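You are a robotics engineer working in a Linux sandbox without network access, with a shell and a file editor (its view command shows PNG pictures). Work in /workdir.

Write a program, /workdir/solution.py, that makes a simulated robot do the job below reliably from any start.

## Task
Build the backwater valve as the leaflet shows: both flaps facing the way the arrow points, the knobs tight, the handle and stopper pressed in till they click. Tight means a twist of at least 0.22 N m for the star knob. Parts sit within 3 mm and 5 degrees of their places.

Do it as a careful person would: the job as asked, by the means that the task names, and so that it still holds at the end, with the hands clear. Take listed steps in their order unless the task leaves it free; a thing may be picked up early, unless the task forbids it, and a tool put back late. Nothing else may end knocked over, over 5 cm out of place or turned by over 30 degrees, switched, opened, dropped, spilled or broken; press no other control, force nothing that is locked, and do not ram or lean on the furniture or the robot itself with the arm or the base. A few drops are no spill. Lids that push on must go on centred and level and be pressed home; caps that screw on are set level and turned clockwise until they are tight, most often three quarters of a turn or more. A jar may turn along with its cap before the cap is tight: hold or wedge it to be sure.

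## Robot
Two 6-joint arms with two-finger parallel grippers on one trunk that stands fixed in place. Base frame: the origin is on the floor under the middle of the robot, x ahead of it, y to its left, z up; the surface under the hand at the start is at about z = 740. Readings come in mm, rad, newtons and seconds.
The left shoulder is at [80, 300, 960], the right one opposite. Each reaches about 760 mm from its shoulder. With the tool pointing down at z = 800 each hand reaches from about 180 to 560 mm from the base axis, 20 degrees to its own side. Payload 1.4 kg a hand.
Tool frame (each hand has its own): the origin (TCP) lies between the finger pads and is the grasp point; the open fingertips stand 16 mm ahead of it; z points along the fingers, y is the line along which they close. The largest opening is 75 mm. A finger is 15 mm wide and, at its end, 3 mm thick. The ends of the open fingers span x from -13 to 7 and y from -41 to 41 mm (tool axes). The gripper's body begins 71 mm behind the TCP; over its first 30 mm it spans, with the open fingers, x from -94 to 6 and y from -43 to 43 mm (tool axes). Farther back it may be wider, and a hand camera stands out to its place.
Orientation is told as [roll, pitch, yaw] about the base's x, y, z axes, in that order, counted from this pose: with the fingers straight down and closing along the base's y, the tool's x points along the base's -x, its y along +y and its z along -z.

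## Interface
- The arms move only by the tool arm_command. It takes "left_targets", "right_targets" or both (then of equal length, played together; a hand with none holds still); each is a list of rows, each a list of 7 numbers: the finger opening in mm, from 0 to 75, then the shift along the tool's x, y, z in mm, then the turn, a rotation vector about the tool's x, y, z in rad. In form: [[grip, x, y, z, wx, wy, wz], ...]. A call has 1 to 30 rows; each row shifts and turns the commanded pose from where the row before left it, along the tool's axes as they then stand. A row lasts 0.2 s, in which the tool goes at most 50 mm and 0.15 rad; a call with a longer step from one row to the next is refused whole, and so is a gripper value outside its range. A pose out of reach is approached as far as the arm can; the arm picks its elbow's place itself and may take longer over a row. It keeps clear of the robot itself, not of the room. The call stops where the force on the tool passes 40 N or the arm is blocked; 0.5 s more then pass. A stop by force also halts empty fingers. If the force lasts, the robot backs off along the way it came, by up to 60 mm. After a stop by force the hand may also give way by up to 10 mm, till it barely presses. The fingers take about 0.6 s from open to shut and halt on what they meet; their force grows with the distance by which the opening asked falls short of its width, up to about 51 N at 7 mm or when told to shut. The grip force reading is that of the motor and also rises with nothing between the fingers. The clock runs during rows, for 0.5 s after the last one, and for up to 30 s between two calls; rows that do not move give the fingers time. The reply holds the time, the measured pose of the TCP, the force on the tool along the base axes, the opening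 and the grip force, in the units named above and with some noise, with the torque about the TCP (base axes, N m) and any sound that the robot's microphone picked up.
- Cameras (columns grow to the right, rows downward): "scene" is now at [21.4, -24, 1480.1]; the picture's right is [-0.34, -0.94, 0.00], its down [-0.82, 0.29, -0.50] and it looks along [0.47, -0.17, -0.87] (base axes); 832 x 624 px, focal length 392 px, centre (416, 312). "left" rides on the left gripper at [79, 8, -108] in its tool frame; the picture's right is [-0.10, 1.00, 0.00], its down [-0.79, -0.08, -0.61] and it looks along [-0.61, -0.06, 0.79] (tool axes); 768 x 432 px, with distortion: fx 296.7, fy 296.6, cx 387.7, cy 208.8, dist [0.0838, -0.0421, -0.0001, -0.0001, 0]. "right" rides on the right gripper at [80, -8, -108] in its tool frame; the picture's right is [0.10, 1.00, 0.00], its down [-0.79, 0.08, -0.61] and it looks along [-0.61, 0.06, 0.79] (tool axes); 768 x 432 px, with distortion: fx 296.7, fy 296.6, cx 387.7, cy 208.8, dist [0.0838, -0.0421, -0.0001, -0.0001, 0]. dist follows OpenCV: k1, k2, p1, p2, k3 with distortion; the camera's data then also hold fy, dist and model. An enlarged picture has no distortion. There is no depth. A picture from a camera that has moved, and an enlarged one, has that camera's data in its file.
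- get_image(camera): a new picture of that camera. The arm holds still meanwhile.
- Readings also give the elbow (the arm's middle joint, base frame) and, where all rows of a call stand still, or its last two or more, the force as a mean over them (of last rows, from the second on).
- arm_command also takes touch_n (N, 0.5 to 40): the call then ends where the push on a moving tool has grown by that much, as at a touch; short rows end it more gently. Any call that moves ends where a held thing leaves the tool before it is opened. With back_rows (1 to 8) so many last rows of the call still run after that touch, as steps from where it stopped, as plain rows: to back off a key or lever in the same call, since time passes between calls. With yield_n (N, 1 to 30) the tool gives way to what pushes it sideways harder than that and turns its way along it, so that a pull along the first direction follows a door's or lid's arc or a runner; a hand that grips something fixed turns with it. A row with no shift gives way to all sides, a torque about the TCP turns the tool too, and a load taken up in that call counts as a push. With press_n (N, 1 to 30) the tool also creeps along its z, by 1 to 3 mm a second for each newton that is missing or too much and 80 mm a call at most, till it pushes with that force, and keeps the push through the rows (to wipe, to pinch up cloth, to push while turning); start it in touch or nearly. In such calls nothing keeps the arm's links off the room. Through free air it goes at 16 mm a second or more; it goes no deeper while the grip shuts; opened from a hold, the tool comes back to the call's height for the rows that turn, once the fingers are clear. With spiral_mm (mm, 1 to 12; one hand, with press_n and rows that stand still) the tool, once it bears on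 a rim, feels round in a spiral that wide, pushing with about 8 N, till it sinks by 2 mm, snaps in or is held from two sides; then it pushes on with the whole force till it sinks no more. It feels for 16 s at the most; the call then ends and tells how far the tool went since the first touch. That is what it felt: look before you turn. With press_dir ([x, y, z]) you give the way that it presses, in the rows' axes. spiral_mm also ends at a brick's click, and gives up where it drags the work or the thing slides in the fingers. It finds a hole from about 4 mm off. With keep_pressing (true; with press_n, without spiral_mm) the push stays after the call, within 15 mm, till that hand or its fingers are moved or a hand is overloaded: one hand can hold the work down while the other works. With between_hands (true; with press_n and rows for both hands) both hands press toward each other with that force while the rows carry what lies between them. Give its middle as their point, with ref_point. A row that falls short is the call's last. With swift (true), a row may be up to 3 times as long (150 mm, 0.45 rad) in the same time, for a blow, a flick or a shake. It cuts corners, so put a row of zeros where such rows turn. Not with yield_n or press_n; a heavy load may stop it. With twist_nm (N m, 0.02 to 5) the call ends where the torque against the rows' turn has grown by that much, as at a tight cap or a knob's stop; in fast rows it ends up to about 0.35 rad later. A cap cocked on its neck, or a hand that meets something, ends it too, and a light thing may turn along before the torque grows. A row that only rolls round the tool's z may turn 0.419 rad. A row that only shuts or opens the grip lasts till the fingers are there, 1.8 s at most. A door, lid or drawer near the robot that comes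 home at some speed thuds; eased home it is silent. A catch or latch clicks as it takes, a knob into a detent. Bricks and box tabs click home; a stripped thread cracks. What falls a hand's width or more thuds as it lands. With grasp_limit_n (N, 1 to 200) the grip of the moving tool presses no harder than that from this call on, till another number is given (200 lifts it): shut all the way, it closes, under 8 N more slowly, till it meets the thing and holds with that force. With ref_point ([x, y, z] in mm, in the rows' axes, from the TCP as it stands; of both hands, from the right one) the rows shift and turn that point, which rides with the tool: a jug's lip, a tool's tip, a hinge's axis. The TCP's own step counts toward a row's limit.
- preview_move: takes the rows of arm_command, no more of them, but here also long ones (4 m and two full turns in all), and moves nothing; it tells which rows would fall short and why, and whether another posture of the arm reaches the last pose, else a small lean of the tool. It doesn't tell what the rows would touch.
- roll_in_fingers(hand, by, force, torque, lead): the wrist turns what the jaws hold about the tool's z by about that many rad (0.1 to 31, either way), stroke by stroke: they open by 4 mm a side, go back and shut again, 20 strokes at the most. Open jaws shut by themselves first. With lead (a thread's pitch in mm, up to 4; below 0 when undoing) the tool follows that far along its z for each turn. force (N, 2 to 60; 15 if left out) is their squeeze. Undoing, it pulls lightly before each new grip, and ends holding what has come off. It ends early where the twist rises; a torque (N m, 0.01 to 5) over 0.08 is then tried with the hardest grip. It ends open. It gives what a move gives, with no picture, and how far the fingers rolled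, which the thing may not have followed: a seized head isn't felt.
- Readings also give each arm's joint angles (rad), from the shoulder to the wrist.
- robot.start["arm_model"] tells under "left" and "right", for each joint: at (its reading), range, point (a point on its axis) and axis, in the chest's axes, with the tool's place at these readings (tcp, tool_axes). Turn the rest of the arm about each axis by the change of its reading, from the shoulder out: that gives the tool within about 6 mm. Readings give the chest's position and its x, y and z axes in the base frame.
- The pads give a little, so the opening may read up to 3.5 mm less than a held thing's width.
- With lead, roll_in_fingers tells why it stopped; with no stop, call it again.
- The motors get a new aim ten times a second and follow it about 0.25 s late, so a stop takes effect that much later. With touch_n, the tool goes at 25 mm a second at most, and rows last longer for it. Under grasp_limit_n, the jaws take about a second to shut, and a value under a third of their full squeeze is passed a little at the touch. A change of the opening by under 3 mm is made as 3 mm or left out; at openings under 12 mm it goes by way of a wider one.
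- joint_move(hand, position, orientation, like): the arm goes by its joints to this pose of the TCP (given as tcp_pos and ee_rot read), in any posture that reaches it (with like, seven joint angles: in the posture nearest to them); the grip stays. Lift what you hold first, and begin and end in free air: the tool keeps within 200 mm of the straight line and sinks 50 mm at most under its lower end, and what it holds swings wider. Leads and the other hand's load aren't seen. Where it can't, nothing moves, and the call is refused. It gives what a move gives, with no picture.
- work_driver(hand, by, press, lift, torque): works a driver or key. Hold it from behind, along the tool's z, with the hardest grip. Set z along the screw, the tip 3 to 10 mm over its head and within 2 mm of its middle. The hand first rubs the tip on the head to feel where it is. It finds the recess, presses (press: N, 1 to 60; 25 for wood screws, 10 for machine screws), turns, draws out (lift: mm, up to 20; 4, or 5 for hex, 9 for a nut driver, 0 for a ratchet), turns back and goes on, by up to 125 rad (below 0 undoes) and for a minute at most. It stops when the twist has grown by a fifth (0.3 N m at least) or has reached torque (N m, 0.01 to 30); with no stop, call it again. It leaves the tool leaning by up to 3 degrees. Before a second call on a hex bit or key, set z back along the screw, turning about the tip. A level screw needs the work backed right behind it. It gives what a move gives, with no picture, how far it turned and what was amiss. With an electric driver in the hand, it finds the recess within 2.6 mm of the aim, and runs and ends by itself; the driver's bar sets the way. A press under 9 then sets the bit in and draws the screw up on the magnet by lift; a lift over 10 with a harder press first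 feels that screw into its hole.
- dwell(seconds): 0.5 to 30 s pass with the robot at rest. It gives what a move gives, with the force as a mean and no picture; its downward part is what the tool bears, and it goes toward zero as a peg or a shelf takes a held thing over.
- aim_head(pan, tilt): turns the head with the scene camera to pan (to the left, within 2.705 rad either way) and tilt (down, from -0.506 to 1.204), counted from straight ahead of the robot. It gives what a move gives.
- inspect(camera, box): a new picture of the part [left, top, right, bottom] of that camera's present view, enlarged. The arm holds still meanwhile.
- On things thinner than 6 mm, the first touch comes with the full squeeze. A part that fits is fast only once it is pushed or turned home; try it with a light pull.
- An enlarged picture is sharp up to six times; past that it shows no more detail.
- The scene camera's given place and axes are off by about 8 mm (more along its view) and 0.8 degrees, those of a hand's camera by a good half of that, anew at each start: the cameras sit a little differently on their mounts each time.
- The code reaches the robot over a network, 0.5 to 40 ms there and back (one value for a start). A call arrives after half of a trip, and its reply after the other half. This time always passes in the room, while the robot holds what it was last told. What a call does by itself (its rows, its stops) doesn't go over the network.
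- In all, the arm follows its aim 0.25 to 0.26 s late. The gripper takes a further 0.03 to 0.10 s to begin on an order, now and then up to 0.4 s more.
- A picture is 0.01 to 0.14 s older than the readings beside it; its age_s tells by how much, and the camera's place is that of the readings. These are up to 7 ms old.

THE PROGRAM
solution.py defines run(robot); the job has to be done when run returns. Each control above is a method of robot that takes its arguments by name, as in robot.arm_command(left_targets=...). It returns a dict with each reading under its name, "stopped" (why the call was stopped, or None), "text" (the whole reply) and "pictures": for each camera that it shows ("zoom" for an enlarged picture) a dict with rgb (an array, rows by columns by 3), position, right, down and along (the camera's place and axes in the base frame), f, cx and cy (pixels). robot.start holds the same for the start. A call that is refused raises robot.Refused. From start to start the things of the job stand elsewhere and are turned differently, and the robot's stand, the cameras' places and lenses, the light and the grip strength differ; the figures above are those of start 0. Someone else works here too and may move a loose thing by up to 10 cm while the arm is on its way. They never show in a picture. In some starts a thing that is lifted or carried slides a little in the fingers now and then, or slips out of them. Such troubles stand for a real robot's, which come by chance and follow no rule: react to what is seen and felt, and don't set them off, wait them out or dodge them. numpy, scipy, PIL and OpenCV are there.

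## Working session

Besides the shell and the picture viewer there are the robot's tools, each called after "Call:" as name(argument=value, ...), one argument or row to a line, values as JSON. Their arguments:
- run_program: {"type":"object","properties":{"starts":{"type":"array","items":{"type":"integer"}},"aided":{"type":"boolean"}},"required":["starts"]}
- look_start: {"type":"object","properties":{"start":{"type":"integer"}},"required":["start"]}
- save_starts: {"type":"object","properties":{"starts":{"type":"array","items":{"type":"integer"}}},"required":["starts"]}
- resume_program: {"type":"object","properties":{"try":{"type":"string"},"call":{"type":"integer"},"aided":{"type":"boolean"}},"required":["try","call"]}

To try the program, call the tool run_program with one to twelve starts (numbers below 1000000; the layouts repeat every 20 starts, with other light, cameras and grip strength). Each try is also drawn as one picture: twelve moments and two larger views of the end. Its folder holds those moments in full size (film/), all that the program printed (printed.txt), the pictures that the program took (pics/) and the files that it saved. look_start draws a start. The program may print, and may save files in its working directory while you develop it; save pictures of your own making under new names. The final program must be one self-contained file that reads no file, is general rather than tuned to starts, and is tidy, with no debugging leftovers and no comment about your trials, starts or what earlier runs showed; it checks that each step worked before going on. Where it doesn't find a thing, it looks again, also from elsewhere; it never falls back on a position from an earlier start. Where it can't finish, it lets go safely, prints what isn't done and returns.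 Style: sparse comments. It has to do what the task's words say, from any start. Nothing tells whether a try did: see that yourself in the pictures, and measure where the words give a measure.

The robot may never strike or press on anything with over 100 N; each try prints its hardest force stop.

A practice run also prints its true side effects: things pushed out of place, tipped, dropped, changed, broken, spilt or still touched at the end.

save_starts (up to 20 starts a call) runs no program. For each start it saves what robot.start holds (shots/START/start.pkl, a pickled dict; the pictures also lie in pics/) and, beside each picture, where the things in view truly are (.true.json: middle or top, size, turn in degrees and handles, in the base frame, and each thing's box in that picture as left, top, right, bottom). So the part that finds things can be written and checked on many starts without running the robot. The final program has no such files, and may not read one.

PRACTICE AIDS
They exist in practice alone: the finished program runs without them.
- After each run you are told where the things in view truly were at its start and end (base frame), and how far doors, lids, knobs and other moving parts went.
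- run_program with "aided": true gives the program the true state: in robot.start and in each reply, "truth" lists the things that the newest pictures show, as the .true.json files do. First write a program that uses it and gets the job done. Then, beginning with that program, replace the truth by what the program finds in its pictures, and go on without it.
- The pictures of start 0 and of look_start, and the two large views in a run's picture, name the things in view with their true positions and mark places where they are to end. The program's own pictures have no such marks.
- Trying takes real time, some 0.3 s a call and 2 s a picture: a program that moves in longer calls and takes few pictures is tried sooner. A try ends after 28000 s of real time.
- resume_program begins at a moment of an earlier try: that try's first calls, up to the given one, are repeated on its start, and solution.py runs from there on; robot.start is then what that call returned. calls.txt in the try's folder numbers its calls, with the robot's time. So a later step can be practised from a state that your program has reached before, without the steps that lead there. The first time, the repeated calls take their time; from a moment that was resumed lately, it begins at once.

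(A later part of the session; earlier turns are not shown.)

```bash
cd /workdir; md5sum solution.py final_056.py; ls; cat src/arm.py
```

```text
116b688628ea371f0b6fc6b9d8db9486  solution.py
116b688628ea371f0b6fc6b9d8db9486  final_056.py
__pycache__
b.sh
build.sh
dv.py
final_049.py
final_056.py
mont.py
pics
runs
shots
solution.py
src
src_029
src_032
src_034
src_035
src_046
src_048
src_049
src_056
src_ctx3
src_ctx8
start0
tmp


# ---------------------------------------------------------------- arms and cameras

HANDS = ("left", "right")
STAND = Shape().box(-300, 158, -430, 430, 0, 925, False).box(-120, 90, -90, 90, 900, 1560, False)
SHELF = Shape().box(-60, 153, -403, 403, 890, 915, False)
# Expected sizes of an arm's errors: joint offsets, sag, play, and where it stands from the work.
ERROR_SIZES = np.r_[[0.03] * 5, 0.06, 1e-6, 0.001, 0.002, 0.004, 0.006, 0.006, 1e-6, 0.004, 0.004, 0.004, 0.004, 0.015,
                    15, 15, 1.5, 0.003, 0.003, 0.015]
SHARPEST = 4.0  # pixels per mm worth having
SPRINGS = vec(250, 250, 250, 15, 15, 15) * 1000  # N mm per rad
BACK_OFF = 60.0
BALL = spread_out(Rotation.random(2000, 0).apply(UP), 120)
ON_BENCH, FALLEN = (8, 8, 2.5, 0.01, 0.01, 0.1), (8, 8, 4, 0.05, 0.05, 0.1)  # how far a thing may be off its known pose


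class Trouble(Exception):
    """A step that did not work."""


class Thing:
    def __init__(self, name, shape, T, play=ON_BENCH):
        self.name, self.shape, self.T, self.play = name, shape, T, play
        self.view, self.home, self.missed = None, None, []

    def corners(self):
        return apply(self.T, np.concatenate(self.shape.corners))

    def middle(self):
        return apply(self.T, sum(self.shape.bounds) / 2)


class Camera:
    def __init__(self, cell, name):
        self.cell, self.name = cell, name
        self.wide = cell.robot.start["pictures"][name]

    def sight(self, T=None):
        """An empty view from where the camera is, or from T."""
        view = copy.copy(self.blank)
        view.T, view.blocks = self.pose() if T is None else T, self.cell.blocks(self.name)
        return view

    def blank(self):
        return View(self.wide)

    def look(self, points=None, margin=0.0):
        """A new picture: the whole, or the part that holds the points and a margin (mm) round them."""
        box = None if points is None else self.box(np.atleast_2d(points), margin)
        if box is None:
            picture = self.cell.call("get_image", camera=self.name)["pictures"][self.name]
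        else:
            picture = self.cell.call("inspect", camera=self.name, box=box)["pictures"]["zoom"]
        view = View(picture, self.pose())
        view.blocks = self.cell.blocks(self.name)
        return view

    def box(self, points, margin):
        view = self.sight()
        depth = apply(inv(view.T), points)[:, 2:]
        if depth.min() < 30:
            return None
        uv, pad = view.project(points), margin * view.f / depth
        low, high = np.clip((uv - pad).min(0), 0, view.size), np.clip((uv + pad).max(0), 0, view.size)
        share = max(((high - low) / view.size).max(), 1 / 6, view.f / depth.mean() / SHARPEST)
        if share > 0.85:
            return None
        size = np.round(view.size * share)
        corner = np.round(np.clip((low + high - size) / 2, 0, view.size - size))
        return [int(v) for v in (*corner, *(corner + size))]


class Head(Camera):
    def __init__(self, cell):
        super().__init__(cell, "scene")
        self.given, self.fix = camera_pose(self.wide), np.eye(4)
        self.home = self.angles = tuple(cell.robot.start["head pan, tilt"])

    def pose(self):
        return self.given @ self.fix

    def turn(self, pan, tilt):
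        if (pan, tilt) != self.angles:
            self.cell.call("aim_head", pan=float(pan), tilt=float(tilt))
            self.angles = (pan, tilt)
            self.given = camera_pose(self.cell.call("get_image", camera="scene")["pictures"]["scene"])


class Arm(Camera):
    """Poses are true ones, unless they are called read or aim: those are as the motors tell them."""

    def __init__(self, cell, hand):
        super().__init__(cell, hand)
        self.kin = Kinematics(cell.robot.start, hand)
        self.take(cell.robot.start)
        self.aim, self.grip = self.read, OPEN
        self.errors, self.sightings = np.zeros(len(ERROR_SIZES)), []
        self.mount = self.mount_prior = inv(self.read) @ camera_pose(self.wide)
        self.mount_sizes = vec(4, 4, 4, 0.007, 0.007, 0.007)
        self.held, self.hold, self.grasp, self.taken, self.local = None, None, np.eye(4), np.eye(4), np.eye(4)
        self.sure, self.askew = None, False

    def folded(self, outward, forward=0.0):
        """A posture that keeps the hand high over all that may stand on the bench."""
        return vec(-outward * self.kin.sign, forward - 0.3, 1.7 - forward, 1.2, 0, 0)

    def take(self, reply):
        h = self.name
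        if h + "_tcp_pos" in reply:
            self.read = pose(reply[h + "_tcp_pos"], Rotation.from_euler("xyz", reply[h + "_ee_rot"]).as_matrix() @ DOWN_POSE)
            self.q = self.kin.solve(self.read)[0]
            self.opening = float(reply[h + "_opening"])
            self.force, self.torque = vec(*reply[h + "_contact_force"]), vec(*reply[h + "_ft_torque"])

    def twist_about(self, point):
        """The twist (N m) on the hand about the upright through this point."""
        return self.torque[2] + np.cross(self.place()[:3, 3] - point, self.force)[2] / 1000

    # ---- what the joints' errors do

    def bend(self, q, e):
        load = self.kin.load(q)
        return e[:6] + e[6:12] * load + e[12:18] * np.tanh(load / 0.1)

    def footing(self, e):
        """Where the arm stands, with the correction that holds near its present posture."""
        return self.local @ twisted(np.eye(4), e[18:24], self.kin.base)

    def place(self, q=None, errors=None):
        q, e = self.q if q is None else q, self.errors if errors is None else errors
        return self.footing(e) @ self.kin.forward(q + self.bend(q, e))

    def pose(self):
        return self.place() @ self.mount

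    def joints_for(self, T):
        """The motors' angles for a tool pose, and their margin from the limits."""
        true, margin = self.kin.solve(inv(self.footing(self.errors)) @ T)
        if margin < -0.4:
            return true, margin
        q = true - self.bend(true - self.errors[:6], self.errors)
        return q, min(self.kin.margin(q), margin + 0.05 if true[2] > FORE_BEND else margin)

    def margins(self, T):
        """The same margin, roughly, for many poses."""
        q, margin = self.kin.solve(inv(self.footing(self.errors)) @ T)
        motors = self.kin.margin(q - self.bend(vec(0, 0.7, 1.1, 0.6, 0, 0), self.errors))
        return np.where(q[..., 2] > FORE_BEND, np.minimum(motors, margin + 0.05), margin)

    def aim_for(self, T, force=None, at=None):
        """With a force: the aim at which the springy joints push so at a point, while the tool is held at T."""
        q = self.joints_for(T)[0]
        if force is not None:
            q = q + self.kin.levers(q, apply(inv(T), at)) @ force / SPRINGS
        return self.kin.forward(np.clip(q, self.kin.low + 0.005, self.kin.high - 0.005))

    def learn(self, T, fit):
        """Takes in how a thing known to be at T was seen from here; the fit turns about the tool."""
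        slop = np.diag(vec(0.7, 0.7, 0.7, 0.002, 0.002, 0.002) ** 2)
        weight = np.linalg.cholesky(np.linalg.inv(2 * fit.spread() + slop)).T
        self.sightings.append((self.q, T @ inv(fit.T) @ self.pose(), weight))
        sizes = np.r_[ERROR_SIZES, self.mount_sizes]

        def misfit(x):
            out, mount = [x / sizes], twisted(self.mount_prior, x[-6:], TIPS)
            for q, camera, weight in self.sightings:
                tool = self.place(q, x)
                r = weight @ twist_between(camera, tool @ mount, tool[:3, 3])
                out.append(r / (1 + r @ r / 25) ** 0.25)
            return np.concatenate(out)

        x, steps = np.r_[self.errors, twist_between(self.mount_prior, self.mount, TIPS)], np.diag(sizes / 100)
        for _ in range(3):
            r = misfit(x)
            x = x - steps @ np.linalg.lstsq(np.array([misfit(x + d) - r for d in steps]).T, r, rcond=None)[0]
        self.errors, self.mount = x[:-6], twisted(self.mount_prior, x[-6:], TIPS)

    # ---- room

    def shape(self, opening=None, camera=True):
        opening = self.opening if opening is None else opening
        return hand_shape(self.name if camera else None, 2 * round(opening / 2))

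    def links(self, q):
        """The shoulder, the elbow, the forearm's two ends, the wrist, and the motor that stands out there."""
        q = q + self.errors[:6]
        shoulder, elbow, pitch, wrist = self.kin.chain(q)[0] + self.errors[18:21]
        inward = [(rz(q[0]) @ ry(q[1:k].sum()))[:, 0] for k in (3, 4)]
        return np.array([shoulder, elbow, elbow - 60 * inward[0], pitch, wrist, wrist - 58 * inward[1]])

    def bodies(self, q=None, opening=None):
        q = self.q if q is None else q
        return [(self.shape(opening), self.place(q)), (link_shape(self.links(q)), np.eye(4))]

    def blocks(self, q):
        hand, links = self.bodies(q)
        return {self.name: (*hand, 2.5 if self.sightings else 12.0), self.name + " arm": (*links, 5.0)}

    def load(self):
        """The held thing's points in tool axes; of one that sits askew, a ball round where it may have swung to."""
        if self.held:
            points = apply(self.grasp, self.held.shape.cloud)
            return TIPS + 0.85 * BALL * np.linalg.norm(points - TIPS, axis=1).max() if self.askew else points

    def room(self, q, obstacles, opening=None, load=None):
        """How far the arm, its hand and a load (points in tool axes) stay from the obstacles and the table."""
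        hand, balls = self.shape(opening).cloud, link_balls(self.links(q))
        points = np.r_[apply(self.place(q), hand if load is None else np.r_[hand, load]), balls[:, :3]]
        radius = np.r_[np.zeros(len(points) - len(balls)), balls[:, 3]]
        return min([(points[:, 2] - radius).min() - TABLE] +
                   [shape.clearance(apply(inv(T), points), radius) for shape, T in obstacles])

    def room_at(self, T, obstacles, opening=None, load=None):
        q, margin = self.joints_for(T)
        return self.room(q, obstacles, opening, load) if margin > -0.015 else -100.0

    def way_out(self, T, obstacles, opening=None):
        """The best direction to draw the open hand back in, and its room; a stretched arm misreads forces, so that counts as little room."""
        ways = [unit(up * UP - T[:3, 2]) for up in (1, 0, 9)]
        ways += [unit(way + 0.45 * rz(a)[:, 0]) for way in ways[::2] for a in np.arange(8) * math.pi / 4]
        best = (ways[0], -math.inf)
        for way in ways:
            room = 12 * (self.joints_for(shifted(T, BACK_OFF * way))[0][2] - FORE_BEND) - 1
            for by, more in ((BACK_OFF, -4), (30, 0), (12, 1), (21, 0), (5, 2), (42, 0)):
                room = min(room, self.room_at(shifted(T, by * way), obstacles, opening) + more) if room > best[1] else room
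            best = max(best, (way, room), key=lambda option: option[1])
            if best[1] > 4.5:
                break
        return best

    # ---- moving

    def send(self, aims, **options):
        """Returns why the move was cut short, if it was."""
        aims = list(aims)
        while aims:
            rows, last = [], self.aim
            while aims and len(rows) < 30:
                d, a = gap(last, aims[0])
                n = int(max(d / 48, a / 0.147)) + 1
                before, last = last, aims.pop(0) if n == 1 else blend(last, aims[0], 1 / n)
                step = inv(before) @ last
                rows.append([float(v) for v in (self.grip, *step[:3, 3], *rotvec(step))])
            reply = self.cell.call("arm_command", **{self.name + "_targets": rows}, **options)
            self.aim = self.read if reply["stopped"] or "out of reach" in reply["text"] else last
            if reply["stopped"]:
                return reply["stopped"]

    def travel(self, goal, want=25.0):
        """To a tool pose or to joint angles, round what is in the way."""
        self.local, self.sure = np.eye(4), None
        if goal.ndim == 2:
            goal, margin = self.joints_for(goal)
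            if margin < -0.03:
                raise Trouble(f"out of the {self.name} arm's reach")
        legs = self.held and Route(self, goal, want / 3, 0.05).low_and_level()
        legs = legs or Route(self, goal, want, 0.2).around() or Route(self, goal, want / 2, 0.05).around()
        if not legs:
            raise Trouble(f"no clear way for the {self.name} arm")
        self.aim, aims = self.read, [aim for leg in legs for aim in self.paced(np.array(leg))]
        stop = self.send(aims + aims[-1:])
        if stop:
            raise Trouble(f"the {self.name} arm was stopped on its way: {stop}")

    def paced(self, leg):
        """A row's aim after another along the postures: slower with a load, at both ends and near the full stretch."""
        stride, swing = (38, 0.115) if not self.held else (14, 0.045) if self.held.shape is LID else (22, 0.07)
        fine = np.concatenate([np.linspace(a, b, int(length(a, b) / 8) + 1, endpoint=False) for a, b in zip(leg, leg[1:])] + [leg[-1:]])
        poses = self.kin.forwards(fine)[1]
        rows = [max(d / stride, turn / swing, 1e-6) for d, turn in map(gap, poses, poses[1:])] / np.clip(fine[1:, 2] + 0.1, 0.5, 1)
        clock = np.r_[0, np.cumsum(rows)]
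        k = np.arange(math.ceil(clock[-1]) + 5)
        speed = np.cumsum(np.minimum(np.minimum(k + 1, k[::-1] + 1) / 6, 1))
        at = np.transpose([np.interp(clock[-1] * speed / speed[-1], clock, joint) for joint in fine.T])
        return list(self.kin.forwards(at)[1])

    def glide(self, T, speed=80.0, **options):
        """In a straight line, at this speed (mm/s)."""
        start, goal = self.aim, self.aim_for(T)
        (d, a), way = gap(start, goal), goal[:3, 3] - start[:3, 3]
        n = math.ceil(max(d / (0.2 * speed), a / min(0.12, 0.0012 * speed), 0.5))
        stop = self.send([blend(start, goal, k / n) for k in range(1, n + 1)] + [goal], **options)
        if stop and "on the row's line" in stop:
            self.aim = blend(start, goal, np.clip((self.read - start)[:3, 3] @ way / (d * d + 1e-6), 0, 1))
        return stop

    def settle(self, T, within, points=(TIPS, (0, 0, -30)), tries=4, most=25.0):
        """Takes out what the soft joints leave of a move, as it shows at these points (tool axes); returns what is left."""
        goal = self.aim_for(T)
        for k in range(tries + 1):
            off = np.linalg.norm((apply(self.read, points) - apply(goal, points)) * (1, 1, 0.5), axis=1).max()
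            if off < within or off > most or k == tries or np.linalg.norm(self.force) > 12:
                self.aim = blend(goal, self.read, 0.5)
                return off
            self.aim = blend(goal, self.read, 0.7 if k else 1.0)
            if self.send([goal, goal]):
                return math.inf

    def fingers(self, opening):
        self.grip = float(np.clip(opening, 0, OPEN))
        self.send([self.aim] * 2)

    def retire(self):
        rest = self.folded(0 if self.held else 1.2)
        if np.abs(self.q - rest).max() > 0.1:
            self.travel(rest)


class Cell:
    """The robot and what is known of the things round it."""

    def __init__(self, robot):
        self.robot, self.things, self.heard, self.rng = robot, {}, "", np.random.default_rng(0)
        self.arms = [Arm(self, hand) for hand in HANDS]
        self.head = Head(self)

    def call(self, tool, **arguments):
        try:
            reply = getattr(self.robot, tool)(**arguments)
        except self.robot.Refused as why:
            raise Trouble(f"the robot refused a call: {why}")
        self.heard += " ".join(line for line in reply["text"].splitlines() if "heard" in line)
        for arm in self.arms:
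            arm.take(reply)
        for arm in self.arms:
            if arm.held and not -4.5 < arm.opening - arm.hold.width < 6:
                lost, arm.held = self.things.pop(arm.held.name), None
                raise Trouble(f"the {lost.name} slipped out of the fingers")
            if arm.held:
                arm.held.T = arm.place() @ arm.grasp
        return reply

    def other(self, arm):
        return self.arms[arm is self.arms[0]]

    def obstacles(self, arm=None, without=()):
        """With an arm: what it has to keep clear of now. Without: what stands on the bench."""
        skip = [*without, *([arm.held] if arm else [a.held for a in self.arms])]
        found = [(STAND, np.eye(4))] + [(t.shape, t.T) for t in self.things.values() if t not in skip]
        return found + (self.other(arm).bodies() if arm else [])

    def blocks(self, camera):
        found = {"shelf": (SHELF, np.eye(4), 5.0), **{t.name: (t.shape, t.T, 0.5) for t in self.things.values()}}
        for arm in self.arms:
            found.update({arm.name: (arm.shape(camera=False), arm.place(), 1.5)} if arm.name == camera else arm.blocks(arm.q))
        return found
```

```bash
cd /workdir; cat src/plan.py
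```

```text
# ---------------------------------------------------------------- grips and how to chain them

Grip = collections.namedtuple("Grip", "T width opening cost")
Kind = collections.namedtuple("Kind", "grips lift middle spare spin", defaults=(10, 0))
EXTRA_LEG = 2.0
MAKESHIFT, ANYHOW = 1.5, 4.0  # the costs of grips that are only good for picking up what has fallen
ROOM, SCANT_ROOM = 2.0, -1.2  # the shapes are drawn generously, so a thing in a tight spot is still tried for
MEETING_ROOM = ((230, -260, 810), (600, 260, 1150))


def pinch(tip, R, width, cost=0.0, spare=14.0):
    """The grip that has the fingertips at this point of a thing."""
    return Grip(pose(vec(*tip) - 14 * R[:, 2], R), width, min(OPEN, width + spare), cost)


def tip_drop(lean):
    return 2 * math.cos(lean) + 6.5 * abs(math.sin(lean))


def angles(first, last, step):
    return np.radians(np.arange(first, last + 0.1, step))


def gate_grips():
    for yaw, lean in itertools.product((0, math.pi), angles(-90, 90, 7.5)):
        for depth, cost in ((7, 0.0), (1, 0.5))[:1 + (abs(lean) > 1)]:
            tip = rz(yaw) @ vec(depth * math.sin(lean), 0, 118.5 + tip_drop(lean))
            yield pinch(tip, tool_axes(yaw, lean), 44, cost)
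    for yaw, lean, depth in itertools.product((0, math.pi), angles(97.5, 142.5, 7.5), (4, 1, -2)):
        yield pinch(rz(yaw) @ vec(depth, 0, 127.5), tool_axes(yaw, lean), 44, 1.4 - depth / 5)
    for yaw, lean in itertools.product((-math.pi / 2, math.pi / 2), angles(-60, 75, 15)):
        yield pinch(rz(yaw) @ vec(10 * math.sin(lean), 0, 111.5 + tip_drop(lean)), tool_axes(yaw, lean), 14)
    for y, z, off, flip in itertools.product((-41, 41), (22, 97), angles(-45, 45, 7.5), (0, math.pi)):
        inward = math.atan2(-math.copysign(1, y), math.copysign(1, z - 60))
        yield pinch((0, y, z), tool_axes(math.pi / 2, inward + off) @ rz(flip), 6, 0.4, 20)


def gasket_grips():
    for lean, flip, side in itertools.product(angles(0, 82.5, 7.5), (0, math.pi), (-1, 1)):
        z, flat, edge_on = tip_drop(lean) - 5.5, lean > 0.8, 0.85 < lean < 1
        for y in (-40, -20, 0, 20, 40):
            yield pinch((96 * side, y, z), tool_axes(math.pi / 2 + flip, lean), 28, (y / 50) ** 2 + flat + edge_on, 12)
        for x in () if flat else (-30, 0, 30):
            yield pinch((x, 77 * side, z), tool_axes(flip, lean), 26, (x / 50) ** 2, 12)
        for along in (-30, 0, 30) if lean < 0.7 else ():
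            yield pinch((96 * side, along, z + 7), tool_axes(math.pi / 2 + flip, lean), 28, 3 + lean, 12)
            yield pinch((along, 77 * side, z + 7), tool_axes(flip, lean), 26, 3 + lean, 12)


def lid_grips():
    for lean, flip, y in itertools.product(angles(-15, 52.5, 7.5), (0, math.pi), (-20, 0)):
        tip = vec(BAR, 0, 12 + tip_drop(lean)) + rz(flip) @ vec(0, y + 14 * math.sin(lean), 0)
        yield pinch(tip, tool_axes(math.pi / 2 + flip, lean), 14, abs(y) / 30, 20)
    for lean, yaw in itertools.product(angles(0, 45, 15), angles(0, 345, 15)):
        swivel = 6 * math.cos(yaw) ** 4
        yield pinch((TEST, 0, 10.5 + tip_drop(lean)), tool_axes(yaw, lean), 36, 3.0 + swivel)
        yield pinch((LOCK, 0, 10.5 + tip_drop(lean)), tool_axes(yaw, lean), 23, 3.5 + swivel)
    for side, slant, flip in itertools.product(angles(0, 270, 90), angles(-30, 30, 15), (0, math.pi)):
        yield pinch(rz(side) @ vec(-74, 0, 4) * (1.27, 1, 1), tool_axes(side + slant, math.pi / 2) @ rz(math.pi / 2 + flip), 8, 5.0, 20)


def grips_through_hole():
    """For the lid on its back: one finger in the TEST hole, the other round the edge."""
    for lean, flip in itertools.product(angles(0, 45, 7.5), (0, math.pi)):
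        yield pinch((-93, 0, 9 - tip_drop(lean)), rx(math.pi) @ tool_axes(math.pi / 2 + flip, lean), 38, 5.0, 8)


def grips_from_below(depth, width):
    """For a round part that has landed on its head."""
    for lean, yaw in itertools.product(angles(0, 45, 15), angles(0, 330, 30)):
        yield pinch((0, 0, depth - tip_drop(lean)), rx(math.pi) @ tool_axes(yaw, lean), width, MAKESHIFT)


def knob_grips():
    for lean, yaw in itertools.product(angles(-15, 52.5, 7.5), angles(0, 354, 6)):
        across = LOBE_AT * np.sin(np.arange(5) * FIFTH - yaw)
        tip = rz(yaw) @ vec(4 * math.sin(lean) - 4 * math.cos(lean), (across.max() + across.min()) / 2, 6 + tip_drop(lean))
        askew = abs(wrap(yaw - math.pi / 2, FIFTH / 2)) > 0.05
        yield pinch(tip, tool_axes(yaw, lean), np.ptp(across) + 2 * LOBE, 0.3 * askew + 0.2 * abs(lean))
    for lean, yaw in itertools.product(angles(-120, 120, 15), angles(0, 342, 18)):
        across, R = LOBE_AT * np.sin(np.arange(5) * FIFTH - yaw), tool_axes(yaw, lean)
        if not -0.3 < lean < 0.9:
            yield pinch(rz(yaw) @ vec(0, (across.max() + across.min()) / 2, 18.7) + 6 * R[:, 2], R, np.ptp(across) + 2 * LOBE, MAKESHIFT)
    yield from grips_from_below(9.0, 18)


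def handle_grips():
    for lean, flip in itertools.product(angles(-180, 172.5, 7.5), (0, math.pi)):
        R = tool_axes(math.pi / 2 + flip, lean)
        for depth in (7, 3, 0):
            yield pinch(vec(0, 0, 48.5) + R @ vec(1, 0, depth), R, 56, (7 - depth) / 8, 12)
        for z in (15, 9):
            yield pinch(vec(0, 0, z) + R @ vec(1, 0, 5), R, 11, 2.5 - z / 10)
        R = rx(math.pi / 2) @ tool_axes(flip, lean)
        for x in (-21, 21):
            yield pinch(vec(x, 0, 48.5) + R @ vec(1, 0, 4), R, 16.5, 1.2)


def stopper_grips():
    for lean, yaw in itertools.product(angles(-15, 52.5, 7.5), angles(0, 345, 15)):
        yield pinch((0, 0, 18 + tip_drop(lean)), tool_axes(yaw, lean), 26, spare=18)
    for lean, yaw in itertools.product(angles(-105, 105, 15), angles(0, 345, 15)):
        if not -0.3 < lean < 0.9:
            yield pinch(13 * UP + 7 * tool_axes(yaw, lean)[:, 2], tool_axes(yaw, lean), 35, MAKESHIFT)
    for lean, flip in itertools.product(angles(0, 345, 15), (0, math.pi)):
        R = rx(math.pi / 2) @ tool_axes(flip, lean)
        yield pinch(16 * UP + 5 * R[:, 2], R, 32, MAKESHIFT)
    yield from grips_from_below(8.0, 24)


def fits_round(shape, grip):
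    openings = (grip.opening, grip.width + 7)[:1 + (shape is HANDLE)]
    return all(shape.clearance(apply(grip.T, hand_shape("left", round(opening)).cloud)) > 1.2 + 2 * k for k, opening in enumerate(openings))


def grips_anyhow(thing):
    """Pinches across a small part as it happens to lie; it may turn as the fingers close."""
    points = apply(thing.T, thing.shape.cloud)
    for yaw, lean in itertools.product(angles(0, 345, 15), angles(0, 52.5, 7.5)) if thing.shape in (KNOB, HANDLE, STOPPER) else ():
        R, middle = tool_axes(yaw, lean), points.mean(0)
        across = (points - middle) @ R[:, 1]
        grip = pinch(middle + 5 * R[:, 2] + R[:, 1] * (across.max() + across.min()) / 2, R, np.ptp(across), ANYHOW, 8)
        grip = grip._replace(T=inv(thing.T) @ grip.T)
        if fits_round(thing.shape, grip):
            yield grip


@functools.lru_cache(None)
def kind_of(shape):
    """How a shape is handled: its grips, the lift that frees it, its middle, the spare opening, and how it may spin in a grip."""
    kind = {GATE: Kind(gate_grips, 50, 62 * UP), GASKET: Kind(gasket_grips, 25, 0 * UP), LID: Kind(lid_grips, 25, 5 * UP),
            KNOB: Kind(knob_grips, 30, 15 * UP, 17, 0.12), HANDLE: Kind(handle_grips, 35, 40 * UP), STOPPER: Kind(stopper_grips, 35, 16 * UP)}[shape]
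    return kind._replace(grips=[grip for grip in kind.grips() if fits_round(shape, grip)] + [*grips_through_hole()] * (shape is LID))


def backed(T, by=BACK_OFF, up=1.0):
    """Tool poses drawn back along the fingers, and up."""
    way = up * UP - T[..., :3, 2]
    return shifted(T, way * by / np.linalg.norm(way, axis=-1, keepdims=True))


def lift_off(arm, thing, T, way, obstacles):
    """The shift that lifts a gripped thing, and the room for it: straight up, or else the way the hand came."""
    for shift in kind_of(thing.shape).lift * np.array([UP, way])[:1 + (way[2] > 0.6 and thing.shape is not GATE)]:
        room = min(arm.room_at(shifted(T, share * shift), obstacles, 50) for share in (0.5, 1))
        if room > 2:
            break
    return shift, room


def strain(margin):
    return np.where(margin > 0.035, 1.5 * np.clip(1 - margin / 0.35, 0, 1) ** 3, np.inf)


class NoWay(Trouble):
    """No chain of holds does it."""


class Planner:
    """Finds the holds that take a thing to a goal: one, or more by way of the bench or from hand to hand.

    A hold is a number that stands for an arm and a grip. A goal is a cost and the poses that the thing passes through."""

    def __init__(self, cell, thing, goals, more_grips=()):
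        self.cell, self.thing, self.goals, self.kind = cell, thing, goals, kind_of(thing.shape)
        self.holder = next((arm for arm in cell.arms if arm.held is thing), None)
        self.grips = [*self.kind.grips, *more_grips]
        if self.holder:
            self.grips.append(self.holder.hold._replace(T=inv(self.holder.grasp)))
        self.G = np.array([g.T for g in self.grips])
        self.slack = 0.045 * (np.arange(len(self.G)) == len(self.G) - 1) * bool(self.holder)  # a hold that is had already is not given up lightly
        self.obstacles = cell.obstacles(without=[thing])
        self.cost = np.tile([g.cost for g in self.grips], 2)
        unfit = np.where((self.cost == MAKESHIFT) & (thing.shape in (KNOB, STOPPER)), np.inf, 0)
        self.put = np.array([cost + unfit + self.strains(np.array(poses)).max(0) for cost, poses in goals])
        self.places = [thing.T]
        self.rest = self.resting(self.places)
        for arm, grip in thing.missed:
            alike = np.abs(self.G[:, :3, :3] - grip.T[:3, :3]).max((1, 2)) < 0.2
            self.rest[0] += 3 * np.outer([other is arm for other in cell.arms], alike).ravel()
        self.swap, self.checked = None, {}

    def hold(self, h):
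        return self.cell.arms[h // len(self.grips)], self.grips[h % len(self.grips)]

    def strains(self, poses, change=lambda T: T, slack=0.0):
        parts = (change(some[:, None] @ self.G) for some in batches(poses, 100))
        return np.block([[strain(arm.margins(T) + slack + self.slack) for arm in self.cell.arms] for T in parts])

    def resting(self, places):
        poses = np.array(places)
        corners = np.concatenate(hand_shape("left", OPEN).corners)
        lowest = np.array([(poses[:, 2] @ G @ np.c_[corners, np.ones(len(corners))].T).min(1) for G in self.G]).T
        cost = np.maximum.reduce([self.strains(poses), np.minimum(self.strains(poses, backed, 0.02) / 2, 1.0),
                                  self.strains(poses, lambda T: shifted(T, self.kind.lift * UP), 0.03) / 2])
        return np.where(np.tile(lowest, 2) > TABLE + 0.2, cost, np.inf)

    def add_bench(self):
        self.places += self.cell.free_places(self.thing)
        self.rest = np.r_[self.rest[:1], self.resting(self.places)[1:]]

    def add_air(self):
        rng, n, field = np.random.default_rng(1), len(self.grips), Field(self.obstacles)
        middles = rng.uniform(*MEETING_ROOM, (60000, 3))
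        middles = middles[(field(middles) > 70) & (rng.exponential(1.5, len(middles)) > self.cell.hazard(middles) - 1)][:6000]
        self.air = np.array([pose(p - R @ self.kind.middle, R) for p, R in zip(middles, Rotation.random(len(middles), rng).as_matrix())])
        twist = self.air[:, 2, :3] @ np.cross(self.G[:, :3, 1], self.kind.middle - self.G[:, :3, 3]).T / 60
        self.aloft = np.maximum(self.strains(self.air), self.strains(self.air, lambda T: backed(T, 60, 0))) + np.tile(twist ** 2, 2)
        hand, (k, h) = np.r_[spread_out(hand_shape("left", 40).cloud, 14), [WRIST_IN_TOOL - 100 * UP]], np.nonzero(self.aloft < 20)
        room = np.concatenate([field(carried(self.air[k[some]] @ self.G[h[some] % n], hand)).min(1) for some in batches(np.arange(len(k)), 5000)])
        self.aloft[k, h] += np.where(room > 38, self.cell.hazard(middles)[k] / 5, np.inf)
        self.aloft[field(carried(self.air, spread_out(self.thing.shape.cloud, 12))).min(1) < 38] = np.inf
        like = np.exp(-8 * self.aloft)
        pairs = -np.log(like[:, :n].T @ like[:, n:] + 1e-300) / 8
        self.swap = np.full((2 * n, 2 * n), np.inf)
        self.swap[:n, n:] = np.where(pairs < 20, np.maximum(pairs, 0), np.inf)
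        self.swap[n:, :n] = self.swap[:n, n:].T

    # ---- checks, made only for the steps that a chain would use

    def room_to_take(self, h, P, least):
        arm, grip = self.hold(h)
        T = P @ grip.T
        room = arm.room_at(T, self.obstacles, grip.opening)
        if room > least:
            way, out = arm.way_out(T, self.obstacles + [(self.thing.shape, P)], grip.opening)
            room = min(room, out, lift_off(arm, self.thing, T, way, self.obstacles)[1])
        return room

    def room_to_put(self, h, k):
        arm, grip = self.hold(h)
        tools = [P @ grip.T for P in self.goals[k][1]]
        return min(arm.room_at(T, self.obstacles, grip.width + self.kind.spare - 2) for T in tools + [backed(tools[-1], 40)])

    def room_between(self, a, b):
        (giver, g), (taker, t) = self.hold(a), self.hold(b)
        pairs = [(g.T, g.width, backed(t.T, d, 0), t.opening) for d in (0, 30)]
        pairs += [(backed(g.T, d, 0), g.width + 8, t.T, t.width) for d in (0, 30)]
        room = 60.0
        for A, wide_a, B, wide_b in pairs:
            if room > 4:
                room = min(room, giver.shape(wide_a).clearance(apply(inv(A) @ B, taker.shape(wide_b).cloud), within=15))
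        return min(room, *(self.thing.shape.clearance(apply(backed(x.T, d, 0), taker.shape(x.opening).cloud)) + 3
                           for x in (g, t) for d in (15, 35))) if room > 4 else room

    def meeting(self, a, b):
        (giver, g), (taker, t) = self.hold(a), self.hold(b)
        cost = self.aloft[:, a] + self.aloft[:, b]
        for k in np.argsort(cost)[:12]:
            P = self.air[k]
            load = apply(inv(g.T), self.thing.shape.cloud)
            if np.isfinite(cost[k]) and giver.room_at(P @ g.T, self.obstacles, g.opening, load) > 30:
                links = giver.bodies(giver.joints_for(P @ g.T)[0])[1:]
                if min(taker.room_at(backed(P @ t.T, d, 0), self.obstacles + links, t.opening) for d in (0, 60)) > 20:
                    return P

    def passes(self, step):
        """Checks a step; one that fails is struck out, and one with little room costs more."""
        if step not in self.checked:
            what, h, k = step
            table, at = {"place": (self.rest, (k, h)), "put": (self.put, (k, h)), "pass": (self.swap, (h, k))}[what]
            least, had = SCANT_ROOM if (what, k) == ("place", 0) else ROOM, self.slack[h % len(self.grips)] > 0
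            room = (self.room_to_take(h, self.places[k], least) if what == "place" else
                    self.room_to_put(h, k) + 1.2 * had if what == "put" else self.room_between(h, k) - 2)
            self.checked[step] = self.meeting(h, k) if what == "pass" and room > least else room
            extra = np.inf if room <= least or self.checked[step] is None else np.interp(room, (SCANT_ROOM, 1, ROOM, 5), (16, 4, 0.3, 0))
            table[at] += extra
            return extra == 0
        return True

    # ---- search

    def first_hold(self):
        """The cost, the arm and the grip of the best hold on the thing where it is."""
        while True:
            h = int(np.argmin(self.rest[0] + self.cost))
            if np.isinf(self.rest[0, h]) or self.passes(("place", h, 0)):
                return self.rest[0, h] + self.cost[h], *self.hold(h)

    def chain(self):
        direct = self.put.min(0)
        value, by_bench, by_air = self.cost + direct, np.full(len(direct), np.inf), np.full(len(direct), np.inf)
        for _ in range(3 if len(self.places) > 1 or self.swap is not None else 0):
            if len(self.places) > 1:
                onward = (self.rest[1:] + value).min(1)
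                by_bench = (self.rest[1:] + onward[:, None]).min(0) + EXTRA_LEG
            if self.swap is not None:
                by_air = (self.swap + value).min(1) + 1.5 * EXTRA_LEG
            value = self.cost + np.minimum.reduce([direct, by_bench, by_air])
        if self.holder:
            h = (self.cell.arms.index(self.holder) + 1) * len(self.grips) - 1
            total, steps = value[h], []
        else:
            h = int(np.argmin(self.rest[0] + value))
            total, steps = self.rest[0, h] + value[h], [("place", h, 0)]
        while np.isfinite(total) and len(steps) < 12:
            way = np.argmin([direct[h], by_bench[h], by_air[h]])
            if way == 0:
                return total, steps + [("put", h, int(np.argmin(self.put[:, h])))]
            if way == 1:
                k = 1 + int(np.argmin(self.rest[1:, h] + onward))
                after = int(np.argmin(self.rest[k] + value))
                steps += [("place", h, k), ("place", after, k)]
            else:
                after = int(np.argmin(self.swap[h] + value))
                steps.append(("pass", h, after))
            h = after
        return np.inf, None

    def best(self):
        for _ in range(2500):
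            total, steps = self.chain()
            if steps is None or all([self.passes(step) for step in steps]):
                return total, steps
        return np.inf, None

    def solve(self, direct=False):
        """Steps: ("take", arm, grip), ("lay", pose), ("pass", pose, arm, grip) and at last ("put", goal's poses)."""
        total, steps = self.best()
        for widen, bound in ((self.add_bench, 1.5 * EXTRA_LEG), (self.add_air, 4 * EXTRA_LEG)):
            if total > bound and not direct:
                widen()
                total, steps = self.best()
        if steps is None:
            raise NoWay(f"no way found to bring the {self.thing.name} to its place")
        holding, plan = bool(self.holder), []
        for step in steps:
            what, h, k = step
            if what == "place":
                plan.append(("lay", self.places[k]) if holding else ("take", *self.hold(h)))
                holding = not holding
            else:
                plan.append(("put", self.goals[k][1]) if what == "put" else ("pass", self.checked[step], *self.hold(k)))
        return plan
```

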